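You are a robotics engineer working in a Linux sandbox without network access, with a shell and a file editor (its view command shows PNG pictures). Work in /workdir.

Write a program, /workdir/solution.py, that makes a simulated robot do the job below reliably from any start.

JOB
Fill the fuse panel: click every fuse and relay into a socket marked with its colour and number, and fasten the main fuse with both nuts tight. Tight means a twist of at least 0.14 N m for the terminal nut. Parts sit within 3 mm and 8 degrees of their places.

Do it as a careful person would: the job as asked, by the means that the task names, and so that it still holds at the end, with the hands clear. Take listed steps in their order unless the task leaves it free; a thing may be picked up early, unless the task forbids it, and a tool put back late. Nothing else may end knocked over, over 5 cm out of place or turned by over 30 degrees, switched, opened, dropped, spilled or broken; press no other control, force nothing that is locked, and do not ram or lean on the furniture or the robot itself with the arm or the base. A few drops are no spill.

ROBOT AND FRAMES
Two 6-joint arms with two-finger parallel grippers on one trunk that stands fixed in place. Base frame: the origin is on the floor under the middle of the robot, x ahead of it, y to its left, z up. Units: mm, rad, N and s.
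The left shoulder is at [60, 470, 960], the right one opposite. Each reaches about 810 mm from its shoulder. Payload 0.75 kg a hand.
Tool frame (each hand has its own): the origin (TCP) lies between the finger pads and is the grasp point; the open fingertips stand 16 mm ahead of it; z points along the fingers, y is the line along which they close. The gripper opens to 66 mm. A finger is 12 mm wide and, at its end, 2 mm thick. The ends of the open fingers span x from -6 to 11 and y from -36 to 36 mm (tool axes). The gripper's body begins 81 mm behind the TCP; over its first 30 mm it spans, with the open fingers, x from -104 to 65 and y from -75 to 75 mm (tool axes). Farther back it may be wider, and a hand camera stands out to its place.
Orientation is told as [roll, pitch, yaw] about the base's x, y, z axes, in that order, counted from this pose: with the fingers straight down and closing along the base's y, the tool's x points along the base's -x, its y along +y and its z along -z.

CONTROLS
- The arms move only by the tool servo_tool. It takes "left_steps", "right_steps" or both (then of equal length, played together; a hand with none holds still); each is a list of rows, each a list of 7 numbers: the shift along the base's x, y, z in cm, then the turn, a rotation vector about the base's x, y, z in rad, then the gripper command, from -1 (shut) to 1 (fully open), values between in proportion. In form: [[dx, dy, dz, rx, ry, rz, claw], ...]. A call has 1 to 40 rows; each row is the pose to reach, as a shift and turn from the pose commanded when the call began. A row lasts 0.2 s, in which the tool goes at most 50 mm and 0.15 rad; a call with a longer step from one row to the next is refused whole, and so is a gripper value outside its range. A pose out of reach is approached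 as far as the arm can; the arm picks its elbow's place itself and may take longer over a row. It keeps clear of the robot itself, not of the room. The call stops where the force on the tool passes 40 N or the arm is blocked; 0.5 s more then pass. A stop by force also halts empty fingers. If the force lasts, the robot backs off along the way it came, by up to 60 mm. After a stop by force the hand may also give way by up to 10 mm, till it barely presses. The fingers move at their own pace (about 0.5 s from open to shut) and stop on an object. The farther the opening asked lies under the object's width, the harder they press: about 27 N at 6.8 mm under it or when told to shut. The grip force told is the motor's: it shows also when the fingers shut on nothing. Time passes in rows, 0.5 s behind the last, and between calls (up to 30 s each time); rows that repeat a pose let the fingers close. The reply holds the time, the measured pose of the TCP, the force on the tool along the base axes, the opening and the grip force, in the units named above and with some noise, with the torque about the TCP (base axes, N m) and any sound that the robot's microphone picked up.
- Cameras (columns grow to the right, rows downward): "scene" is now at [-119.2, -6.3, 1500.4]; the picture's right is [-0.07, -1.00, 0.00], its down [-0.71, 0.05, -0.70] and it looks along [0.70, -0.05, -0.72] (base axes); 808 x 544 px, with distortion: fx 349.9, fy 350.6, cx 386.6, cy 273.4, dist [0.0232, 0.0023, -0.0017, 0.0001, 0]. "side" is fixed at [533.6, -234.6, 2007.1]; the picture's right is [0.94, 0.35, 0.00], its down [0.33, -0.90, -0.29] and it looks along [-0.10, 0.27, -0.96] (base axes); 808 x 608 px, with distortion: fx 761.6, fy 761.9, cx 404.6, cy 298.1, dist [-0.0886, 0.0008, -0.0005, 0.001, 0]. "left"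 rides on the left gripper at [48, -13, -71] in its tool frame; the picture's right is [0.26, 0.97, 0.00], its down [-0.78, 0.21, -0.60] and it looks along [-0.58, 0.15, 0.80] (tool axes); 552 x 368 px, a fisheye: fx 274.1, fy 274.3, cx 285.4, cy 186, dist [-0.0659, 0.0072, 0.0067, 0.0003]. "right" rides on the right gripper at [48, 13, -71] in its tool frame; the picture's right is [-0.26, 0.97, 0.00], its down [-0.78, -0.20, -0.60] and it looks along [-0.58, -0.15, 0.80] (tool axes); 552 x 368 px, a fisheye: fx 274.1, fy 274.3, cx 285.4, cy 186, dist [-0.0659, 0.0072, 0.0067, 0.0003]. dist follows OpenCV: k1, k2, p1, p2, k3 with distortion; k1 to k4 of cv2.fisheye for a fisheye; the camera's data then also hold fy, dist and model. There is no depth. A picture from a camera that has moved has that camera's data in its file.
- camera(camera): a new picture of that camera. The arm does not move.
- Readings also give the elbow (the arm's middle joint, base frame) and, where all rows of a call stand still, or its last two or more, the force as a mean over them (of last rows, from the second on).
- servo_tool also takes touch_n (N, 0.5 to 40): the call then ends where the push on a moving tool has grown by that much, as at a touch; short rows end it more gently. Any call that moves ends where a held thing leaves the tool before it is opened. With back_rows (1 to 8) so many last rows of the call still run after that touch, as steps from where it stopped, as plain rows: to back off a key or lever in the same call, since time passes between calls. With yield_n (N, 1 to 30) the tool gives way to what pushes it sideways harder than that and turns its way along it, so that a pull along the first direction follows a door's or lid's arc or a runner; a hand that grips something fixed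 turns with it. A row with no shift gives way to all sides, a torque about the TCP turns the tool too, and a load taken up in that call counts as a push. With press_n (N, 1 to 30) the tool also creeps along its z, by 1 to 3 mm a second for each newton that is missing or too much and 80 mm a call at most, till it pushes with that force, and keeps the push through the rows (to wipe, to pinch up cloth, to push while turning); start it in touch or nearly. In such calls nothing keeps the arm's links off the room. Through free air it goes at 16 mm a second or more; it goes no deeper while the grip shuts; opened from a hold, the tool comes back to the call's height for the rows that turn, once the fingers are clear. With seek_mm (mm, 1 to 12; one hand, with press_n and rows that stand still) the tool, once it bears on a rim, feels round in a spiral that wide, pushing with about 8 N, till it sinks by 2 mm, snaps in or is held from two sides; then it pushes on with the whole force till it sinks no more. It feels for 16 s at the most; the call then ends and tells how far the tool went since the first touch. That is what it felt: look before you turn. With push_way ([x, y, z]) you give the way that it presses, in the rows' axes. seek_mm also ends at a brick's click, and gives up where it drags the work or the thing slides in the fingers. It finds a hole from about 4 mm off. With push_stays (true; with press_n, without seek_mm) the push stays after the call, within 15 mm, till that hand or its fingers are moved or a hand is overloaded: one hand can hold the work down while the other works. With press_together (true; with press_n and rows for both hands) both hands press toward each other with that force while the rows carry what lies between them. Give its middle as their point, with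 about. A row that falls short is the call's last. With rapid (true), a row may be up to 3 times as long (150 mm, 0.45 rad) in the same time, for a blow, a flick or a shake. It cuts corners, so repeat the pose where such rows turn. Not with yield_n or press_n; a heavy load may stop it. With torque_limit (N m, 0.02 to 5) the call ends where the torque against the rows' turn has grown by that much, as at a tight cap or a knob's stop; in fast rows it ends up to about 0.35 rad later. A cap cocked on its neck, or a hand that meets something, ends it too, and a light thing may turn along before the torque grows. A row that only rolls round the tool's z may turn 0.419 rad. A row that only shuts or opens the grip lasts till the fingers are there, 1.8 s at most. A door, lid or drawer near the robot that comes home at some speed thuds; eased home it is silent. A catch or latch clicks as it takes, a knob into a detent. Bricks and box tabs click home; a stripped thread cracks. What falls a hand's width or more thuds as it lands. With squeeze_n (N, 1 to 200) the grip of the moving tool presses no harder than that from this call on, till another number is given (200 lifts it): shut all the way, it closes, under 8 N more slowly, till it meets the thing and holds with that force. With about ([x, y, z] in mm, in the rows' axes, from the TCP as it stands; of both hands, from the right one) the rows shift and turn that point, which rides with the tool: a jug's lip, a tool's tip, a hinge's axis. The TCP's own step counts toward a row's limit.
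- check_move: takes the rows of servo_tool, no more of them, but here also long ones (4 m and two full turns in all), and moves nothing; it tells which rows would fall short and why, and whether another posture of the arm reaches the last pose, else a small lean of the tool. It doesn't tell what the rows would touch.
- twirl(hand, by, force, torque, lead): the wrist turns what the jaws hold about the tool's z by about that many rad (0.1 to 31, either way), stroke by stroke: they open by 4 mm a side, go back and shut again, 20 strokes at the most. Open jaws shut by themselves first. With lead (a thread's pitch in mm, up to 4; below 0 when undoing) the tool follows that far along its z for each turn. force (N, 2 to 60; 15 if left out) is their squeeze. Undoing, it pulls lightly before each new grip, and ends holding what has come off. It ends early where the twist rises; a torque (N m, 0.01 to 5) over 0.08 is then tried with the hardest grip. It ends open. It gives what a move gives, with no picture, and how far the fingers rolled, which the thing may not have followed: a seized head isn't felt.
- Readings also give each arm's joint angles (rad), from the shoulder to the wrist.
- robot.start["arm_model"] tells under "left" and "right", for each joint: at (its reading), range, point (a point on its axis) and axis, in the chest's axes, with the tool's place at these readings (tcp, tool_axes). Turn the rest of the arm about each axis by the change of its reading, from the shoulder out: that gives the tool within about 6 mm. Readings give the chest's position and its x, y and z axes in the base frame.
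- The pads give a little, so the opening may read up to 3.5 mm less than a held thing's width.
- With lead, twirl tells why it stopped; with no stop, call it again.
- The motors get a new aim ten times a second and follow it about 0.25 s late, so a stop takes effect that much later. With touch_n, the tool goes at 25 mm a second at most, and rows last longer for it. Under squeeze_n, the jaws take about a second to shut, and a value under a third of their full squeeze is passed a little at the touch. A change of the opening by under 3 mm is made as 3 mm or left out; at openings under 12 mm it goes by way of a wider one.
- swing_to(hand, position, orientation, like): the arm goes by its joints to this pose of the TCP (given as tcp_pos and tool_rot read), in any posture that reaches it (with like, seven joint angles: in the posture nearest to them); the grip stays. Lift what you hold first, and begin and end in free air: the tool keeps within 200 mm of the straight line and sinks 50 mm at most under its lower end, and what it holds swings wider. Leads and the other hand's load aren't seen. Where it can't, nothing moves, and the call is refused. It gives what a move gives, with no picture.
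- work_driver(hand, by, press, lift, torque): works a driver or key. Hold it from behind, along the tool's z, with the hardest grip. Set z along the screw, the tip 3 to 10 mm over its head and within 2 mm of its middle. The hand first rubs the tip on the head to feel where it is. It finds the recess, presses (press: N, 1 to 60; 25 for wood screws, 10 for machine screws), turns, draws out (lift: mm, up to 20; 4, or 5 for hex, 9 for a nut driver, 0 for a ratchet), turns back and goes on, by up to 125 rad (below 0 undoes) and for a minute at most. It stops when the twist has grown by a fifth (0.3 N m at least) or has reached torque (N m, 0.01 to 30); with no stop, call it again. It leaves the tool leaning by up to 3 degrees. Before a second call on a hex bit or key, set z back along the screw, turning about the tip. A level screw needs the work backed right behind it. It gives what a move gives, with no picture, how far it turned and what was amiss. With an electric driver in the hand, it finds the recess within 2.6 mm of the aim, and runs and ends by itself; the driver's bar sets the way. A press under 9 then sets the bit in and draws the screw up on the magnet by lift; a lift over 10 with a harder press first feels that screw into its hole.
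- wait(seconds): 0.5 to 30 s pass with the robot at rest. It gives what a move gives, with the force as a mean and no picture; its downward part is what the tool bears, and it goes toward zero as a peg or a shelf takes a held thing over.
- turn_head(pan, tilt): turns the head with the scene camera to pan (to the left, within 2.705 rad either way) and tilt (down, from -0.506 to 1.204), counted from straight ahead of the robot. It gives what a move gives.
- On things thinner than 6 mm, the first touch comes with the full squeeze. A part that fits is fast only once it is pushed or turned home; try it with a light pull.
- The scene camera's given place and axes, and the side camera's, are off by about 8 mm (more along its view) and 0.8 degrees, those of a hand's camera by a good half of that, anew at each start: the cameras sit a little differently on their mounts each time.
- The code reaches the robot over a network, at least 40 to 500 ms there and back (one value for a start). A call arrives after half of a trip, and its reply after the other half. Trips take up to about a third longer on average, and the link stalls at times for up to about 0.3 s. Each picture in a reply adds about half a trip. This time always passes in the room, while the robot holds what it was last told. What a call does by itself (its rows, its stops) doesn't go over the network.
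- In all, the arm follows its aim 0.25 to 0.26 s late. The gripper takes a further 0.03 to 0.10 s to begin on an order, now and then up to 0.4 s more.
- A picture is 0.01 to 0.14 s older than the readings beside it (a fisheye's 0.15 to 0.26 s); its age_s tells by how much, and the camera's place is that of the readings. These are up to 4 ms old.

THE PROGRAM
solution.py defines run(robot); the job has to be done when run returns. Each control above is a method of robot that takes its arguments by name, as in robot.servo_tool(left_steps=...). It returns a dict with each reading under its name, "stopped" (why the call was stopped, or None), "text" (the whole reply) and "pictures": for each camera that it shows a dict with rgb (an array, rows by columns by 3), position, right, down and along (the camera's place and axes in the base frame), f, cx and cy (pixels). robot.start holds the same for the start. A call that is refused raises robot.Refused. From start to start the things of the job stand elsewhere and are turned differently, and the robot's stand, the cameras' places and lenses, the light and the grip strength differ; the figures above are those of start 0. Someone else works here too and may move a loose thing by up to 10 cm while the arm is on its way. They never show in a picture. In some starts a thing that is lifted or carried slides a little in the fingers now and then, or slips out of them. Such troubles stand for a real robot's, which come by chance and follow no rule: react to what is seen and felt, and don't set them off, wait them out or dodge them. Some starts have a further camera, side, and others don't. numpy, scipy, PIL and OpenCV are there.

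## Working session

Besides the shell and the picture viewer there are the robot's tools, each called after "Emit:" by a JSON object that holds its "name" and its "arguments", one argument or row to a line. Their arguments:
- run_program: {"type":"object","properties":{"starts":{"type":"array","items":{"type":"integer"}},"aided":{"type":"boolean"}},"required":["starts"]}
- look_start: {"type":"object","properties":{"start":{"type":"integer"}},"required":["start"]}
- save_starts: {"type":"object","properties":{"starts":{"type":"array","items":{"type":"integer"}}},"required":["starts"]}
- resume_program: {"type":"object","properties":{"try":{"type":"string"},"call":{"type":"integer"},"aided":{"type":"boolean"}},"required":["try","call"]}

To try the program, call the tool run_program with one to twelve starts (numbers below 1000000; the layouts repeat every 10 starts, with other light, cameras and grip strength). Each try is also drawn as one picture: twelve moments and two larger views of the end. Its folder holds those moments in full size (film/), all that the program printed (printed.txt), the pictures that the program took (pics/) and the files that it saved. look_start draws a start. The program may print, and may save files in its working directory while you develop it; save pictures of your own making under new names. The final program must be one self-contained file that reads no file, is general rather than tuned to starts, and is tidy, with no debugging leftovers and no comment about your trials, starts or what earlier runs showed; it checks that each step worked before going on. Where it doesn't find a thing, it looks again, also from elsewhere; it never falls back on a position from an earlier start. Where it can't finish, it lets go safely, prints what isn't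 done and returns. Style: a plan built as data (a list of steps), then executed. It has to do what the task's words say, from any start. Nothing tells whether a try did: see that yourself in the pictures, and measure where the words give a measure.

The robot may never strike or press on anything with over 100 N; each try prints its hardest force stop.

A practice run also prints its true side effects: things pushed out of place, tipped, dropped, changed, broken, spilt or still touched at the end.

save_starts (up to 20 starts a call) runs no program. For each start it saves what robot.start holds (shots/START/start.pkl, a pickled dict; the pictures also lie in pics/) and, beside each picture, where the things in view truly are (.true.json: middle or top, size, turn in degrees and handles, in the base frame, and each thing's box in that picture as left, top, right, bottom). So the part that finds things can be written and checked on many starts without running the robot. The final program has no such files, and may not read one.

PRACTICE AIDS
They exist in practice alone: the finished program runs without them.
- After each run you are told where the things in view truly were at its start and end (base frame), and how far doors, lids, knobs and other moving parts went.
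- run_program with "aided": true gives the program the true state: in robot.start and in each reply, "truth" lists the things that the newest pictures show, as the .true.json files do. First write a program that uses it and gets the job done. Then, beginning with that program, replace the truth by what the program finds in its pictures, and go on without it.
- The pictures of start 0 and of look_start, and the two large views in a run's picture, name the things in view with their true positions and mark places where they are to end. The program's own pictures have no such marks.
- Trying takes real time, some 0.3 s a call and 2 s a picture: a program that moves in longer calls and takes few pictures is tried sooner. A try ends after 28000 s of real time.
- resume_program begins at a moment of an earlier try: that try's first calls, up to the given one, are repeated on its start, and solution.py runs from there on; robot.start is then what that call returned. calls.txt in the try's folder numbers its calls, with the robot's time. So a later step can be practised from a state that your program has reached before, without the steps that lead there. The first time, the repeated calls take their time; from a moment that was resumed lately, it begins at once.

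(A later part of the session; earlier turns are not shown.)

```bash
cd /workdir; grep -E "VARIANT|ROLL|SWING|roll" runs/036_start8*/ev.txt | head -120
```

```text
runs/036_start81/ev.txt:152 424 stroke z12.9 51/75 tw0.08 op 30.9 start -0.4,-0.2,1.3 end -0.9,-0.1,0.7 lead 0,0,1,-1,0,-0 p236/261 roll 0.07
runs/036_start81/ev.txt:157 432 stroke z12.8 52/74 tw0.11 op 30.9 start -0.2,-0.3,-2.3 end -1.5,-0.7,0.1 lead 1,-0,2,-1,0,-0 p242/267 roll 0.10
runs/036_start81/ev.txt:162 440 stroke z12.9 51/74 tw0.09 op 30.9 start -0.7,1.0,-0.6 end -1.4,-0.5,0.4 lead 0,-0,2,-1,-0,-0 p234/256 roll 0.10
runs/036_start81/ev.txt:373 828 stroke z6.7 49/74 tw0.20 op 18.7 start -0.3,0.3,0.3 end 0.3,0.2,0.5 lead 0,-1,3,-1,-0,-0 p242/267 roll 0.34
runs/036_start81/ev.txt:380 838 stroke z6.8 49/74 tw0.24 op 18.7 start -0.6,0.6,-0.6 end 0.7,1.1,-0.2 lead 1,-0,3,-1,-0,-0 p241/265 roll 0.29
runs/036_start81/ev.txt:385 849 stroke z6.8 49/74 tw0.16 op 18.7 start -0.1,-0.2,0.1 end 0.3,0.3,0.4 lead 1,0,3,-1,-0,-0 p241/265 roll 0.33
runs/036_start81/ev.txt:392 859 stroke z6.7 53/74 tw0.14 op 18.7 start -0.2,-0.2,-0.2 end 0.9,1.9,0.1 lead 1,-0,2,-1,-0,-0 p242/267 roll 0.21
runs/036_start81/ev.txt:397 869 stroke z6.7 53/74 tw0.16 op 18.7 start -0.0,0.1,0.8 end 0.6,0.7,0.9 lead 1,0,2,-1,-0,-0 p242/267 roll 0.25
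runs/036_start81/ev.txt:398 871 VARIANT 0 0
runs/036_start81/ev.txt:406 883 stroke z6.8 47/74 tw0.13 op 30.7 start -0.8,0.4,-0.2 end -0.5,-0.4,0.1 lead 0,-1,2,-0,-0,-0 p238/264 roll 0.03
runs/036_start81/ev.txt:411 892 stroke z6.8 47/74 tw0.08 op 30.7 start -0.7,1.0,-2.5 end -0.4,-0.2,0.1 lead 1,-1,2,-1,-0,0 p239/263 roll 0.12
runs/036_start81/ev.txt:413 898 ROLL False 0.03 ran 0.01 0.05 0.06 dq0.166 op 30.7 -1.5,0.4,-1.3 
runs/036_start81/ev.txt:417 908 ROLL False 0.08 ran -0.02 0.13 0.02 dq0.170 op 30.7 -1.1,1.6,-0.3 
runs/036_start81/ev.txt:422 918 ROLL True 0.14 STOPPED -0.06 -0.19 -0.17 dq0.059 op 18.7 -0.3,-0.1,0.4 stopped in row 3 (left hand): the torque grew by the amount asked; the commanded pose is now the measured one
runs/036_start81/ev.txt:428 930 ROLL True 0.18 STOPPED -0.08 -0.18 -0.16 dq0.078 op 18.7 0.3,-0.8,-0.1 stopped in row 4 (left hand): the torque grew by the amount asked; the commanded pose is now the measured one
runs/036_start81/ev.txt:434 942 ROLL True 0.22 STOPPED -0.06 -0.15 -0.17 dq0.083 op 18.7 -0.2,-0.2,-0.3 stopped in row 4 (left hand): the torque grew by the amount asked; the commanded pose is now the measured one
runs/036_start81/ev.txt:440 955 ROLL True 0.27 STOPPED -0.06 -0.16 -0.06 dq0.142 op 18.7 -0.7,0.3,0.3 stopped in row 6 (left hand): the torque grew by the amount asked; the commanded pose is now the measured one
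runs/036_start81/ev.txt:446 969 ROLL True 0.33 STOPPED -0.04 0.02 0.04 dq0.166 op 18.9 -0.1,-0.8,-0.0 stopped in row 6 (left hand): the torque grew by the amount asked; the commanded pose is now the measured one
runs/036_start81/ev.txt:452 982 ROLL True 0.4 ran -0.08 0.47 0.36 dq0.153 op 18.9 -0.4,0.1,0.8 
runs/036_start81/ev.txt:455 994 SWING False 0.05 ran 0.06 op 30.9 
runs/036_start81/ev.txt:460 1001 SWING True 0.14 STOPPED 0.03 op 18.7 stopped in row 3 (left hand): the torque grew by the amount asked; the commanded pose is now the measured one
runs/036_start81/ev.txt:464 1013 SWING True 0.18 ran 0.17 op 18.7 
runs/036_start81/ev.txt:468 1023 SWING True 0.22 ran 0.15 op 18.7 
runs/036_start81/ev.txt:475 1037 stroke z6.8 47/74 tw0.17 op 18.7 start -0.7,0.3,0.1 end 0.1,-0.1,0.8 lead 1,-1,3,-1,-0,0 p239/263 roll 0.25
runs/036_start81/ev.txt:480 1047 stroke z6.8 47/74 tw0.12 op 18.7 start -0.5,0.1,-1.0 end 0.6,0.6,-0.2 lead 1,-1,2,-1,-0,0 p239/263 roll 0.19
runs/036_start81/ev.txt:485 1056 stroke z6.8 47/74 tw0.10 op 18.7 start -0.3,-0.1,0.7 end 0.5,0.9,1.1 lead 1,-0,3,-1,-0,0 p239/263 roll 0.21
runs/036_start81/ev.txt:490 1066 stroke z6.8 47/74 tw0.20 op 18.7 start -0.2,-0.6,-0.4 end 0.6,1.0,0.2 lead 0,0,2,-1,-0,0 p239/263 roll 0.20
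runs/036_start81/ev.txt:491 1068 VARIANT 2.5 1.0
runs/036_start81/ev.txt:499 1080 stroke z6.8 46/74 tw0.14 op 30.7 start -0.2,-0.4,0.2 end -1.4,-0.4,0.3 lead 1,-1,2,-1,-1,-0 p240/264 roll 0.04
runs/036_start81/ev.txt:504 1088 stroke z6.9 44/74 tw0.06 op 30.7 start -0.6,1.2,0.4 end -0.9,-1.1,0.1 lead 1,-0,2,-0,-0,-0 p235/261 roll 0.08
runs/036_start81/ev.txt:506 1094 ROLL False 0.03 ran -0.05 0.14 0.11 dq0.170 op 30.7 -0.6,0.1,0.2 
runs/036_start81/ev.txt:510 1104 ROLL False 0.08 ran -0.04 0.01 0.03 dq0.172 op 30.7 0.2,0.8,0.0 
runs/036_start81/ev.txt:515 1114 ROLL True 0.14 STOPPED -0.10 -0.22 -0.17 dq0.056 op 18.7 -0.3,-0.1,-0.1 stopped in row 3 (left hand): the torque grew by the amount asked; the commanded pose is now the measured one
runs/036_start81/ev.txt:521 1127 ROLL True 0.18 STOPPED -0.12 -0.05 0.02 dq0.073 op 18.7 -0.3,0.1,-0.0 stopped in row 4 (left hand): the torque grew by the amount asked; the commanded pose is now the measured one
runs/036_start81/ev.txt:527 1138 ROLL True 0.22 STOPPED -0.09 -0.19 -0.17 dq0.077 op 18.7 -0.4,-0.3,0.2 stopped in row 4 (left hand): the torque grew by the amount asked; the commanded pose is now the measured one
runs/036_start81/ev.txt:533 1151 ROLL True 0.27 STOPPED -0.03 -0.13 -0.06 dq0.145 op 18.7 -0.3,-0.5,0.6 stopped in row 6 (left hand): the torque grew by the amount asked; the commanded pose is now the measured one
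runs/036_start81/ev.txt:539 1164 ROLL True 0.33 ran -0.16 0.31 0.26 dq0.161 op 18.9 -0.9,0.6,-0.3 
runs/036_start81/ev.txt:542 1175 SWING False 0.05 ran 0.10 op 30.9 
runs/036_start81/ev.txt:547 1182 SWING True 0.14 STOPPED 0.16 op 18.7 stopped in row 3 (left hand): the torque grew by the amount asked; the commanded pose is now the measured one
runs/036_start81/ev.txt:551 1194 SWING True 0.18 ran 0.15 op 18.7 
runs/036_start81/ev.txt:555 1204 SWING True 0.22 ran 0.14 op 18.7 
runs/036_start81/ev.txt:562 1218 stroke z6.9 44/74 tw0.13 op 18.7 start -0.8,-0.2,-0.1 end -0.4,-0.2,0.4 lead 1,-0,2,-0,-0,-0 p235/261 roll 0.19
runs/036_start81/ev.txt:567 1228 stroke z6.9 44/74 tw0.17 op 18.7 start -0.3,-1.0,0.3 end -0.1,-0.0,0.7 lead 1,-0,2,-0,-0,-0 p235/261 roll 0.23
runs/036_start81/ev.txt:572 1238 stroke z6.9 44/74 tw0.09 op 18.7 start -0.6,-0.5,-0.2 end -0.5,-0.6,-0.1 lead 1,-0,2,-0,-0,-0 p235/261 roll 0.24
runs/036_start81/ev.txt:577 1247 stroke z6.9 44/74 tw0.11 op 18.7 start -0.8,-0.3,-0.1 end -0.6,-0.7,0.1 lead 1,-0,3,-0,-0,-0 p235/261 roll 0.20
runs/036_start81/ev.txt:578 1249 VARIANT 4.5 2.0
runs/036_start81/ev.txt:586 1261 stroke z6.9 48/73 tw0.06 op 30.7 start 0.4,-0.5,0.9 end -0.6,-0.5,0.5 lead 1,0,2,-1,0,-0 p238/262 roll 0.09
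runs/036_start81/ev.txt:591 1269 stroke z6.8 45/74 tw0.11 op 30.7 start -0.5,-0.7,0.4 end -1.1,-0.4,0.1 lead 1,-0,2,-0,0,-0 p235/261 roll 0.08
runs/036_start81/ev.txt:593 1275 ROLL False 0.03 ran -0.04 0.13 0.10 dq0.159 op 30.7 -0.6,0.7,1.4 
runs/036_start81/ev.txt:597 1285 ROLL False 0.08 ran 0.00 0.15 0.10 dq0.170 op 30.7 -0.4,0.4,-0.8 
runs/036_start81/ev.txt:602 1295 ROLL True 0.14 STOPPED -0.03 -0.25 -0.24 dq0.062 op 18.7 -0.5,0.7,1.2 stopped in row 4 (left hand): the torque grew by the amount asked; the commanded pose is now the measured one
runs/036_start81/ev.txt:608 1307 ROLL True 0.18 STOPPED -0.07 -0.26 -0.19 dq0.052 op 18.7 -0.7,0.9,-1.8 stopped in row 3 (left hand): the torque grew by the amount asked; the commanded pose is now the measured one
runs/036_start81/ev.txt:614 1319 ROLL True 0.22 STOPPED -0.01 -0.17 -0.11 dq0.099 op 18.7 0.2,-1.1,2.0 stopped in row 5 (left hand): the torque grew by the amount asked; the commanded pose is now the measured one
runs/036_start81/ev.txt:620 1332 ROLL True 0.27 STOPPED 0.03 -0.08 -0.04 dq0.153 op 18.9 -0.3,-0.7,1.6 stopped in row 6 (left hand): the torque grew by the amount asked; the commanded pose is now the measured one
runs/036_start81/ev.txt:626 1347 ROLL True 0.33 STOPPED -0.18 -0.04 -0.03 dq0.073 op 18.7 -0.8,0.4,-1.9 stopped in row 4 (left hand): the torque grew by the amount asked; the commanded pose is now the measured one
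runs/036_start81/ev.txt:632 1359 ROLL True 0.4 ran -0.02 0.44 0.33 dq0.166 op 19.1 -1.2,0.6,0.7 
runs/036_start81/ev.txt:635 1371 SWING False 0.05 ran 0.08 op 31.1 
runs/036_start81/ev.txt:640 1379 SWING True 0.14 STOPPED -0.06 op 18.7 stopped in row 3 (left hand): the torque grew by the amount asked; the commanded pose is now the measured one
runs/036_start81/ev.txt:645 1388 SWING True 0.18 STOPPED -0.02 op 18.7 stopped in row 3 (left hand): the torque grew by the amount asked; the commanded pose is now the measured one
runs/036_start81/ev.txt:649 1401 SWING True 0.22 ran 0.24 op 18.5 
runs/036_start81/ev.txt:656 1416 stroke z6.8 45/74 tw0.03 op 18.5 start -0.4,-1.2,2.0 end -1.8,-2.0,1.9 lead 2,0,3,-0,0,-0 p235/261 roll 0.41
runs/036_start81/ev.txt:661 1426 stroke z6.8 45/74 tw0.24 op 18.5 start -1.6,0.2,-2.1 end -0.3,1.0,-1.4 lead 1,0,2,-0,0,-0 p235/261 roll 0.35
runs/036_start81/ev.txt:666 1436 stroke z6.8 45/74 tw0.29 op 18.5 start -0.6,-0.8,1.6 end -1.6,-1.7,1.8 lead 2,1,3,-0,0,-0 p235/261 roll 0.34
runs/036_start81/ev.txt:671 1445 stroke z6.8 45/74 tw0.24 op 18.5 start -1.6,0.6,-1.5 end -0.3,1.0,-1.0 lead 2,0,2,-0,0,-0 p235/261 roll 0.36
runs/036_start81/ev.txt:672 1448 VARIANT 0 0
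runs/036_start81/ev.txt:680 1459 stroke z6.8 49/74 tw0.11 op 30.7 start -0.3,-0.6,1.2 end -0.2,-0.2,1.0 lead 1,-0,3,-1,-0,-1 p238/264 roll 0.08
runs/036_start81/ev.txt:685 1467 stroke z6.8 51/74 tw0.11 op 30.7 start 1.0,0.4,-0.6 end -0.8,0.0,-0.4 lead 1,-0,2,-2,0,-1 p242/267 roll 0.03
runs/036_start81/ev.txt:687 1473 ROLL False 0.03 ran -0.02 0.05 0.02 dq0.176 op 30.7 0.5,0.1,1.7 
runs/036_start81/ev.txt:691 1483 ROLL False 0.08 ran -0.01 0.03 0.04 dq0.176 op 30.7 -0.7,0.0,0.5 
runs/036_start81/ev.txt:696 1494 ROLL True 0.14 STOPPED 0.00 -0.22 -0.10 dq0.053 op 18.7 0.4,-0.6,-0.5 stopped in row 3 (left hand): the torque grew by the amount asked; the commanded pose is now the measured one
runs/036_start81/ev.txt:702 1505 ROLL True 0.18 STOPPED -0.05 -0.15 -0.05 dq0.050 op 18.7 -0.2,0.4,-0.1 stopped in row 3 (left hand): the torque grew by the amount asked; the commanded pose is now the measured one
runs/036_start81/ev.txt:708 1517 ROLL True 0.22 STOPPED -0.05 -0.11 -0.09 dq0.089 op 18.7 -0.1,-0.3,0.5 stopped in row 5 (left hand): the torque grew by the amount asked; the commanded pose is now the measured one
runs/036_start81/ev.txt:714 1529 ROLL True 0.27 STOPPED -0.05 -0.12 -0.07 dq0.103 op 18.7 -0.2,0.1,-0.3 stopped in row 5 (left hand): the torque grew by the amount asked; the commanded pose is now the measured one
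runs/036_start81/ev.txt:720 1542 ROLL True 0.33 STOPPED -0.05 -0.13 -0.02 dq0.111 op 18.7 -0.3,0.7,-1.4 stopped in row 5 (left hand): the torque grew by the amount asked; the commanded pose is now the measured one
runs/036_start81/ev.txt:726 1555 ROLL True 0.4 ran -0.09 0.43 0.37 dq0.150 op 18.9 -0.3,0.3,1.1 
runs/036_start81/ev.txt:729 1565 SWING False 0.05 ran 0.13 op 30.9 
runs/036_start81/ev.txt:734 1572 SWING True 0.14 STOPPED 0.01 op 18.7 stopped in row 3 (left hand): the torque grew by the amount asked; the commanded pose is now the measured one
runs/036_start81/ev.txt:738 1584 SWING True 0.18 ran 0.13 op 18.7 
runs/036_start81/ev.txt:742 1594 SWING True 0.22 ran 0.16 op 18.7 
runs/036_start81/ev.txt:749 1608 stroke z6.8 51/74 tw0.21 op 18.7 start 0.2,-0.5,-0.6 end 0.3,0.6,-0.1 lead 1,0,2,-2,0,-1 p242/267 roll 0.27
runs/036_start81/ev.txt:754 1618 stroke z6.8 51/74 tw0.20 op 18.7 start -0.2,0.2,-0.6 end 1.4,2.7,-0.2 lead 1,0,2,-2,0,-1 p242/267 roll 0.25
runs/036_start81/ev.txt:759 1628 stroke z6.8 51/74 tw0.19 op 18.7 start 0.1,-0.2,0.0 end 0.3,1.2,0.2 lead 1,0,2,-2,0,-1 p242/267 roll 0.24
runs/036_start81/ev.txt:764 1638 stroke z6.8 51/74 tw0.16 op 18.7 start 0.1,-0.3,-0.2 end 1.0,1.8,-0.0 lead 1,0,2,-2,0,-1 p242/267 roll 0.26
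runs/036_start82/ev.txt:152 386 stroke z12.3 38/61 tw0.16 op 30.9 start -0.6,-1.2,-0.4 end 0.0,0.6,0.4 lead -1,-1,2,-1,-0,1 p222/254 roll 0.08
runs/036_start82/ev.txt:157 393 stroke z12.3 37/60 tw0.09 op 30.9 start 1.5,1.2,-3.4 end -0.4,-1.2,0.2 lead -1,-1,2,-1,1,1 p225/252 roll 0.12
runs/036_start82/ev.txt:162 400 stroke z12.4 42/58 tw0.19 op 30.9 start -0.1,0.0,-0.2 end -1.2,0.5,0.4 lead -1,-1,3,-1,0,0 p225/251 roll 0.11
runs/036_start82/ev.txt:439 839 stroke z6.8 35/60 tw0.24 op 18.6 start -0.1,0.3,0.5 end 0.2,0.3,0.6 lead -1,-0,3,-1,0,0 p228/262 roll 0.27
runs/036_start82/ev.txt:444 848 stroke z6.8 35/60 tw0.30 op 18.6 start -0.8,0.8,-0.2 end 0.0,0.3,-0.5 lead -1,-0,3,-1,0,0 p228/262 roll 0.28
runs/036_start82/ev.txt:451 856 stroke z6.8 37/59 tw0.21 op 18.6 start 0.1,-0.7,0.3 end 0.3,0.8,0.3 lead -1,-0,2,-1,0,0 p226/255 roll 0.27
runs/036_start82/ev.txt:456 866 stroke z6.8 37/59 tw0.28 op 18.6 start 0.2,-0.6,0.4 end -0.0,-0.7,0.4 lead -1,-1,2,-1,0,0 p226/255 roll 0.24
runs/036_start82/ev.txt:463 874 stroke z6.8 35/57 tw0.25 op 18.6 start -0.9,0.7,0.8 end -0.2,-0.6,0.6 lead -1,-1,3,-1,0,0 p233/263 roll 0.22
runs/036_start82/ev.txt:464 877 VARIANT 0 0
runs/036_start82/ev.txt:472 888 stroke z6.6 39/60 tw0.19 op 30.6 start -0.5,-1.4,-0.5 end -0.5,0.0,0.7 lead -1,-1,1,-1,-0,1 p226/259 roll 0.07
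runs/036_start82/ev.txt:477 895 stroke z6.8 33/61 tw0.23 op 30.6 start 1.4,1.4,-1.9 end -0.5,0.1,0.6 lead -0,-0,1,-0,-0,1 p231/263 roll 0.11
runs/036_start82/ev.txt:479 900 ROLL False 0.03 ran -0.04 0.03 0.03 dq0.155 op 30.6 -1.7,0.5,-0.9 
runs/036_start82/ev.txt:483 909 ROLL False 0.08 ran -0.08 0.16 0.15 dq0.152 op 30.6 0.5,1.3,-0.8 
runs/036_start82/ev.txt:488 918 ROLL True 0.14 STOPPED 0.04 -0.22 -0.28 dq0.026 op 18.9 -0.3,0.0,-0.7 stopped in row 3 (left hand): the torque grew by the amount asked; the commanded pose is now the measured one
runs/036_start82/ev.txt:494 928 ROLL True 0.18 STOPPED -0.04 -0.16 -0.19 dq0.048 op 18.9 -0.8,0.9,0.2 stopped in row 3 (left hand): the torque grew by the amount asked; the commanded pose is now the measured one
runs/036_start82/ev.txt:500 938 ROLL True 0.22 STOPPED -0.01 -0.14 -0.12 dq0.038 op 18.9 0.1,-0.1,0.0 stopped in row 3 (left hand): the torque grew by the amount asked; the commanded pose is now the measured one
runs/036_start82/ev.txt:506 949 ROLL True 0.27 STOPPED -0.07 -0.14 -0.08 dq0.073 op 18.9 -0.3,0.5,-0.6 stopped in row 4 (left hand): the torque grew by the amount asked; the commanded pose is now the measured one
runs/036_start82/ev.txt:512 961 ROLL True 0.33 ran -0.02 0.33 0.36 dq0.159 op 19.2 -0.4,0.5,0.9 
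runs/036_start82/ev.txt:515 970 SWING False 0.05 ran 0.10 op 31.2 
runs/036_start82/ev.txt:520 978 SWING True 0.14 STOPPED 0.24 op 18.6 stopped in row 4 (left hand): the torque grew by the amount asked; the commanded pose is now the measured one
runs/036_start82/ev.txt:524 987 SWING True 0.18 ran 0.02 op 18.6 
runs/036_start82/ev.txt:528 996 SWING True 0.22 ran 0.10 op 18.6 
runs/036_start82/ev.txt:535 1008 stroke z6.8 33/61 tw0.16 op 18.6 start -0.4,0.1,-0.2 end 0.0,0.3,-0.1 lead -0,-0,1,-0,-0,1 p231/263 roll 0.27
runs/036_start82/ev.txt:540 1017 stroke z6.8 33/61 tw0.15 op 18.6 start -0.7,0.1,-0.3 end 0.3,-0.1,0.1 lead -1,-0,1,-0,-0,1 p231/263 roll 0.27
runs/036_start82/ev.txt:545 1025 stroke z6.8 33/61 tw0.18 op 18.6 start -0.4,-0.1,0.6 end -0.2,-1.3,0.8 lead -1,-0,1,-0,-0,1 p231/263 roll 0.29
runs/036_start82/ev.txt:550 1034 stroke z6.8 33/61 tw0.21 op 18.6 start -0.6,-0.1,-0.2 end -0.3,0.1,0.0 lead -2,-0,1,-0,-0,1 p231/263 roll 0.23
runs/036_start82/ev.txt:551 1036 VARIANT 2.5 1.0
runs/036_start82/ev.txt:559 1046 stroke z6.8 33/59 tw0.16 op 30.6 start 0.5,-1.6,1.0 end 0.1,-0.4,2.5 lead -1,-0,1,-0,-0,-0 p222/254 roll 0.08
runs/036_start82/ev.txt:564 1053 stroke z6.9 33/56 tw0.17 op 30.6 start -0.5,-0.4,-0.2 end -0.8,-0.4,1.1 lead -1,0,-0,-1,0,-1 p221/253 roll 0.11
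runs/036_start82/ev.txt:566 1059 ROLL False 0.03 ran 0.08 0.01 0.07 dq0.174 op 30.6 -1.8,0.1,0.4 
runs/036_start82/ev.txt:570 1068 ROLL False 0.08 ran -0.05 0.05 0.01 dq0.157 op 30.6 -1.1,1.1,-0.8 
runs/036_start82/ev.txt:575 1077 ROLL True 0.14 STOPPED -0.07 -0.25 -0.25 dq0.012 op 18.9 -0.4,0.6,-0.4 stopped in row 3 (left hand): the torque grew by the amount asked; the commanded pose is now the measured one
runs/036_start82/ev.txt:581 1087 ROLL True 0.18 STOPPED -0.03 -0.12 -0.15 dq0.032 op 18.9 0.3,-0.2,-0.8 stopped in row 3 (left hand): the torque grew by the amount asked; the commanded pose is now the measured one
runs/036_start82/ev.txt:587 1098 ROLL True 0.22 STOPPED -0.06 -0.12 -0.07 dq0.049 op 18.9 -0.7,0.9,-0.6 stopped in row 3 (left hand): the torque grew by the amount asked; the commanded pose is now the measured one
runs/036_start82/ev.txt:593 1108 ROLL True 0.27 STOPPED -0.07 -0.11 -0.05 dq0.033 op 18.9 0.3,-0.4,-0.0 stopped in row 3 (left hand): the torque grew by the amount asked; the commanded pose is now the measured one
runs/036_start82/ev.txt:599 1120 ROLL True 0.33 ran 0.05 0.43 0.40 dq0.169 op 19.5 -0.5,0.4,0.7 
runs/036_start82/ev.txt:602 1129 SWING False 0.05 ran 0.11 op 31.5 
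```

```bash
cd /workdir; cat x_exp.py; ls src; wc -l src/*.py; diff -r src src_035 && echo same
```

```text
# ---- experiment: slip torque of the fingers on a seated nut
def _mz(arm): return -np.dot(arm.reply[arm.side+"_moment"],arm.read[:3,2])
def experiment(job,stud):
    nut=job.nut_on(stud); w=Wrench(job,nut); arm=w.arm; G0=w.G
    for depth,up in ((0,0),(2.5,1.0),(4.5,2.0),(0,0)):
        w.G=shift(0,0,up)@G0@shift(0,0,depth); ev('VARIANT',depth,up)
        try:
            w.engage()
            for _ in range(2): w.stroke(False,True,True)
            for grip,limit in [(False,.03),(False,.08)]+[(True,l) for l in (.14,.18,.22,.27,.33,.4)]:
                if grip: arm.grip(0)
                c,m0,q0=arm.command,_mz(arm),arm.q[5]
                stopped=arm.play([c@pose(rz(a)) for a in (.03,.06,.09,.12,.15,.18)],torque_limit=limit)
                m1,q1=_mz(arm),arm.q[5]; arm.note(job.robot.wait(seconds=1.5)); m2=_mz(arm)
                ev('ROLL',grip,limit,'STOPPED' if stopped else 'ran','%.2f %.2f %.2f'%(m0,m1,m2),'dq%.3f'%(q1-q0),'op',arm.opening,r1(miss(arm,w.tools()[0])),(stopped or '')[:110])
                if stopped: arm.anchor()
                arm.grip(w.opening); w.swing(0); w.correct(0)
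                if grip and not stopped and limit>.2: break
            for grip,limit in [(False,.05)]+[(True,l) for l in (.14,.18,.22,.27,.33,.4)]:
                if grip: arm.grip(0)
                plain=arm.play; arm.play=lambda c,o=None:plain(c,o,torque_limit=limit); stopped=None
                try: w.swing(1)
                except Trouble as t: stopped=str(t)
                del arm.play
                ev('SWING',grip,limit,'STOPPED' if stopped else 'ran','%.2f'%_mz(arm),'op',arm.opening,(stopped or '')[26:140])
                arm.grip(w.opening); w.swing(0); w.correct(0)
                if grip and not stopped and limit>.2: break
            for _ in range(4): w.stroke(True,True,False)
        except Trouble as t:
            arm.anchor(); arm.grip(w.opening)
        arm.glide(above(arm.tool,25),8)
PLAN=PLAN[:4]+[PLAN[5],(False,[("fasten nut 1",Job.fasten,0),("experiment",experiment,0)])]
a_geo.py
b_model.py
c_view.py
d_arm.py
e_panel.py
f_room.py
g_plan.py
h_look.py
i_move.py
k_job.py
l_hands.py
m_job.py
   119 src/a_geo.py
    96 src/b_model.py
   193 src/c_view.py
   282 src/d_arm.py
    73 src/e_panel.py
   143 src/f_room.py
   372 src/g_plan.py
   343 src/h_look.py
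    52 src/i_move.py
   240 src/k_job.py
   230 src/l_hands.py
   252 src/m_job.py
  2395 total
same
```

```bash
cd /workdir; grep -E "VARIANT|ROLL|SWING" runs/036_start82/ev.txt | tail -36 | cut -c1-130; cat src/l_hands.py
```

```text
566 1059 ROLL False 0.03 ran 0.08 0.01 0.07 dq0.174 op 30.6 -1.8,0.1,0.4 
570 1068 ROLL False 0.08 ran -0.05 0.05 0.01 dq0.157 op 30.6 -1.1,1.1,-0.8 
575 1077 ROLL True 0.14 STOPPED -0.07 -0.25 -0.25 dq0.012 op 18.9 -0.4,0.6,-0.4 stopped in row 3 (left hand): the torque grew by t
581 1087 ROLL True 0.18 STOPPED -0.03 -0.12 -0.15 dq0.032 op 18.9 0.3,-0.2,-0.8 stopped in row 3 (left hand): the torque grew by t
587 1098 ROLL True 0.22 STOPPED -0.06 -0.12 -0.07 dq0.049 op 18.9 -0.7,0.9,-0.6 stopped in row 3 (left hand): the torque grew by t
593 1108 ROLL True 0.27 STOPPED -0.07 -0.11 -0.05 dq0.033 op 18.9 0.3,-0.4,-0.0 stopped in row 3 (left hand): the torque grew by t
599 1120 ROLL True 0.33 ran 0.05 0.43 0.40 dq0.169 op 19.5 -0.5,0.4,0.7 
602 1129 SWING False 0.05 ran 0.11 op 31.5 
606 1138 SWING True 0.14 ran 0.13 op 18.6 
610 1146 SWING True 0.18 ran 0.12 op 18.6 
614 1155 SWING True 0.22 ran 0.15 op 18.6 
637 1194 VARIANT 4.5 2.0
652 1216 ROLL False 0.03 ran -0.06 0.05 0.05 dq0.152 op 30.6 -0.4,1.2,0.5 
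656 1226 ROLL False 0.08 ran -0.07 0.19 0.17 dq0.154 op 30.6 -1.3,-0.1,-0.4 
661 1235 ROLL True 0.14 STOPPED 0.03 -0.15 -0.16 dq0.021 op 18.6 -1.0,0.6,-0.1 stopped in row 3 (left hand): the torque grew by th
667 1245 ROLL True 0.18 STOPPED 0.01 -0.11 -0.12 dq0.036 op 18.6 -0.2,-0.8,1.0 stopped in row 3 (left hand): the torque grew by th
673 1256 ROLL True 0.22 STOPPED -0.05 -0.13 -0.12 dq0.014 op 18.6 -0.5,-0.3,0.5 stopped in row 3 (left hand): the torque grew by t
679 1266 ROLL True 0.27 STOPPED 0.01 -0.13 -0.13 dq0.028 op 18.6 -0.2,-0.8,0.3 stopped in row 3 (left hand): the torque grew by th
685 1276 ROLL True 0.33 STOPPED -0.01 -0.15 -0.09 dq0.033 op 18.9 -1.6,0.9,-0.7 stopped in row 3 (left hand): the torque grew by t
691 1288 ROLL True 0.4 ran 0.04 0.40 0.29 dq0.149 op 19.2 -0.3,-2.5,2.1 
694 1297 SWING False 0.05 ran 0.09 op 31.2 
699 1305 SWING True 0.14 STOPPED 0.04 op 18.6 stopped in row 6 (left hand): the torque grew by the amount asked; the commanded pos
703 1314 SWING True 0.18 ran 0.17 op 18.6 
707 1323 SWING True 0.22 ran 0.22 op 18.6 
730 1362 VARIANT 0 0
745 1385 ROLL False 0.03 ran -0.03 0.17 0.11 dq0.152 op 30.6 -0.0,0.7,0.2 
749 1394 ROLL False 0.08 ran -0.04 0.15 0.16 dq0.162 op 30.6 -0.6,0.7,-0.7 
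754 1403 ROLL True 0.14 STOPPED -0.01 -0.21 -0.14 dq0.037 op 18.6 -0.2,0.3,0.2 stopped in row 3 (left hand): the torque grew by th
760 1414 ROLL True 0.18 STOPPED 0.07 -0.14 -0.08 dq0.025 op 18.6 -0.2,0.5,-1.6 stopped in row 3 (left hand): the torque grew by th
766 1424 ROLL True 0.22 STOPPED -0.06 -0.16 -0.17 dq0.013 op 18.6 -0.4,0.7,0.6 stopped in row 3 (left hand): the torque grew by th
772 1434 ROLL True 0.27 STOPPED 0.04 -0.05 -0.06 dq0.080 op 18.9 0.2,-0.2,0.6 stopped in row 4 (left hand): the torque grew by the
778 1446 ROLL True 0.33 ran 0.04 0.48 0.44 dq0.169 op 19.2 -0.5,0.9,0.1 
781 1456 SWING False 0.05 ran 0.12 op 31.2 
785 1465 SWING True 0.14 ran 0.14 op 18.9 
789 1475 SWING True 0.18 ran 0.13 op 18.9 
793 1484 SWING True 0.22 ran 0.13 op 18.9 
# ----------------------------------------------------------------------------------------------
# The job: handling.
# ----------------------------------------------------------------------------------------------

DITHER = (0.0, 0.0, 2.0, -2.0, 4.0, -4.0)   # where a part is offered from try to try, across the grip
FREE_RISE = 17.5                            # of a lift by 28 mm; the soft arm gets less far if the holder comes along


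def above(T, height):
    return shift(0, 0, height) @ T


def miss(arm, T):
    """Where the fingertips are, counted from where they are in the pose T."""
    return apply(arm.tool, FINGERTIP) - apply(T, FINGERTIP)


def descend(arm, T):
    """Goes down to a pose, and once more if the fingertips have stayed above or beside it; returns their miss."""
    arm.glide(T, 5)
    if miss(arm, T)[2] > 1.5:
        arm.glide(above(T, -1), 3)
    elif norm(miss(arm, T)) > 3:
        arm.glide(T, 3)
    return miss(arm, T)


def apart(part, A, B):
    """The farthest that a corner of the part is moved from one pose to the other."""
    return norm(apply(A, part.points(99)) - apply(B, part.points(99)), axis=1).max()


class Hands(Eyes):
    """Picks parts up, puts them down and takes them to their places."""

    def roomy_opening(self, arm, T, part, width, least):
        """The widest handy opening for which the fingers have room round the part."""
        for gap in (9, 7, 5):
            if np.isfinite(self.room.crowding(arm, T[None], width + 2 * gap + 4, part)[0]):
                return width + 2 * gap
        return width + 2 * least

    def sight(self, arm, part, scale):
        """Measures a resting part from where the hand is; returns the picture, or None if the part lies otherwise.

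        A part that is there, but has shown badly twice, is taken on a faint picture, which may then shift it little."""
        view, before, place = self.look(arm), part.T, part.middle
        if (self.track(part, [view], scale)
                or detect(part, [view], self.room, SURE, thorough=False, near=place)
                or (len(part.foiled) > 1 and self.track(part, [view], 0.4 * scale, 0.3))):
            part.T = min(alike(part.kind, part.T), key=lambda T: apart(part, before, T))
            return view if apart(part, before, part.T) < 5 * scale + 2 else None
        self.find(part, place)
        part.foiled = part.foiled + [view.tool[:3, :3]] if norm(part.middle - place) < 4 else []
        part.phantoms.append(place)
        return None

    def let_be(self, part, opening, reason):
        """Lets go of a part that has not come right into the fingers, and finds out afresh how it lies."""
        arm, place = self.busy, part.middle
        part.foiled.append(arm.tool[:3, :3])
        arm.load = part.arm = part.H = part.T = None
        arm.grip(opening)
        arm.glide(above(arm.tool, 28), 6)
        self.find(part, place)
        raise Trouble(reason)

    def pick(self, part, leg):
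        """Pinches the part and lifts it, unless a close look shows that the grasp has to be chosen anew."""
        arm, part.T = leg.arm, leg.source
        opening = self.roomy_opening(arm, part.T @ leg.G, part, leg.width, APPROACH_GAP)
        self.use(arm)
        travel(arm, self.room, above(part.T @ leg.G, 30), min(FULL_OPENING, opening + 12))
        if not self.sight(arm, part, 1.0):
            return
        arm.glide(above(part.T @ leg.G, 14), 10, opening)
        view = self.sight(arm, part, 0.4)
        if not view:
            return
        if norm(descend(arm, part.T @ leg.G)) > 4:
            raise Trouble(f"the fingers do not get down to the {part.name}")
        arm.grip(0)
        if abs(arm.opening + 1.2 - leg.width) > 3.5:
            self.let_be(part, opening, f"the fingers closed to {arm.opening:.0f} mm on the {part.name}")
        low, sunk = arm.tool, self.room.height(part.middle) - apply(part.T, part.points(99))[:, 2].min()
        H = inv(low) @ part.T
        H = pose(rot(np.cross((H @ leg.G)[:3, 1], EY)), FINGERTIP) @ shift(-FINGERTIP) @ H
        part.H = shift(0, -apply(H @ leg.G, FINGERTIP)[1], 0) @ H
        part.arm, part.width, arm.load = arm, leg.width, part
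        arm.glide(above(low, 28), 6)
        if sunk > 6 and miss(arm, low)[2] < FREE_RISE:
            arm.glide(low, 3)
            self.let_be(part, opening, f"the {part.name} sticks in its holder")
        part.tries, part.phantoms, part.foiled = 0, [], []
        self.gauge(part, 0.15 if view.placed else 0.45)

    def gauge(self, part, trust=0.15):
        """Measures how a part sits in the hand, allowing for a slide in the fingers; returns the picture."""
        arm = part.arm
        if arm.opening < part.width / 2:
            raise Trouble(f"the {part.name} has left the fingers")
        view, solids = self.look(arm), self.room.solids(part)
        view.hidden = view.bare
        T, fit = fit_held(part, view, solids, trust)
        if fit.support > 0.4:
            if part.kind == "cartridge" and upside_down(part, T, [view], solids):
                T = overturned(part, T)
            part.T, part.H = T, inv(view.tool) @ T
        return view

    def hover(self, part, target, height, allowance=2.5):
        """Holds the part so high over a pose and measures it there; False if its grip no longer suits that pose."""
        arm = part.arm
        for again in (False, True):
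            travel(arm, self.room, above(target @ inv(part.H), height + 12))
            arm.glide(above(target @ inv(part.H), height), 8)
            if not self.gauge(part).misplaced or again:
                break
            self.recheck_panel(arm)
        tool = target @ inv(part.H)
        room_left = np.isfinite(self.room.crowding(arm, tool[None], part.width + 6, part, allowance)[0])
        return room_left and arm.slack(tool) > -3 * allowance

    def release(self, part):
        arm, part.T = part.arm, part.arm.tool @ part.H
        arm.load = part.arm = part.H = None
        arm.grip(self.roomy_opening(arm, arm.tool, part, part.width, RELEASE_GAP))
        arm.glide(above(arm.tool, 28), 8)

    def put_down(self, part, target, allowance=2.5):
        arm = part.arm
        if self.hover(part, target, 8 + allowance, allowance):
            if descend(arm, above(target @ inv(part.H), -0.7))[2] > 2.7 + allowance:
                self.room.blocked.append(target[:3, 3])
                raise Trouble(f"something is in the way under the {part.name}")
            self.release(part)
            part.T, part.level = shift((part.T - target)[:3, 3] * (1, 1, 0)) @ target, True

    def set_aside(self, part):
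        """Puts a held part down in any free place, with as much room for the fingers as its grip allows."""
        faces = [face for face, _ in FACES[part.kind]]
        for some, allowance in ((faces[:1], 1.5), (faces[:1], 4), (faces, 4), (faces, 7), ([part.T[:3, :3]], 12)):
            stops = stops_for(self.room, part, some)
            legs, _ = cheapest(self.room, part, [part.hold(allowance)], stops, 0, len(stops), 1)
            if legs:
                return self.put_down(part, legs[0].target, allowance + 2)
        raise Trouble(f"there is no place to put the {part.name} down")

    def drag(self, part, desperate):
        """Slides a part that cannot be pinched where it lies, with a fingertip on its top, for as long as it follows."""
        arm = min(self.arms, key=lambda arm: norm(arm.shoulder - part.middle))
        cost, tool, way, opening = min((plan_drag(self.room, arm, part, width) for width in (12, FULL_OPENING)), key=first)
        if cost > (1000 if desperate else HOPELESS) or len(part.slips) % 5 == 4:
            part.slips = part.slips[:3]
            raise OutOfReach(f"the fingers cannot get at the {part.name}")
        G = inv(part.T) @ tool
        self.use(arm)
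        travel(arm, self.room, above(tool, 20), opening)
        if not self.sight(arm, part, 1.0):
            return
        tool, place = part.T @ G, part.middle
        arm.glide(above(tool, -1), 4)
        arm.bear_down(tool, 4)
        arm.push = arm.push + 3 * arm.base[:3, :3] @ unit(way)
        for share in np.linspace(0, 1, int(norm(way) / 15) + 2)[1:]:
            start = arm.tool
            arm.follow([arm.joints_for(shift(share * way) @ tool)], 5)
            part.T = shift(miss(arm, start) * (1, 1, 0)) @ part.T
            if (not self.track(part, [self.look(arm)], 1.2, 0.35)
                    or part.solids()[0].distance(apply(arm.tool, tip_corners(opening))).min() > 3):
                break
        arm.anchor()
        arm.glide(above(arm.tool, 22), 6)
        self.find(part, part.middle, closely=False)
        part.slips = part.slips + [tool[:3, :3]] if norm(part.middle - place) < 10 else []

    def back_off(self):
        """After a mishap: clears the hand, and looks for its part if that has been lost."""
        arm, part = self.busy, self.busy.load
        arm.anchor()
        place = apply(arm.tool, FINGERTIP)
        lost = part is not None and arm.opening < part.width / 2
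        if lost:
            arm.load = part.arm = part.H = None
        elif part is None and arm.claw == -1:
            arm.grip(arm.opening + 2 * RELEASE_GAP)
        arm.glide(raised(arm, above(arm.tool, 22), FINGERTIP[None], 15), 6)
        if lost:
            self.find(part, place)

    def bring(self, part, goals, finish, desperate):
        """Takes a part, leg by leg, till `finish` has left it in one of the goal poses."""
        reason, surveyed = f"no way was found for the {part.name}", False
        for _ in range(30):
            if part.T is None:
                self.find(part, (0, 0))
            try:
                legs, _ = route(self.room, self.arms, part, goals)
                if legs is None and part.H is not None:
                    self.set_aside(part)
                elif legs is None and not surveyed:
                    surveyed = True
                    self.find(part, part.middle, closely=False)
                elif legs is None:
                    self.drag(part, desperate)
                elif part.H is None:
                    self.pick(part, legs[0])
                elif not legs[0].last:
                    self.put_down(part, legs[0].target)
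                elif finish(part, legs[0].target):
                    return
                elif part.tries >= 2 * len(DITHER) or (part.tries >= len(DITHER) and part.kind != "nut"):
                    self.set_aside(part)
            except OutOfReach:
                raise
            except Trouble as trouble:
                reason = str(trouble)
                self.back_off()
        raise Trouble(reason)

    def empty_hands(self):
        for arm, _ in itertools.product(self.arms, range(4)):
            part = arm.load
            if part:
                try:
                    self.set_aside(part)
                except Trouble:
                    self.back_off()
```

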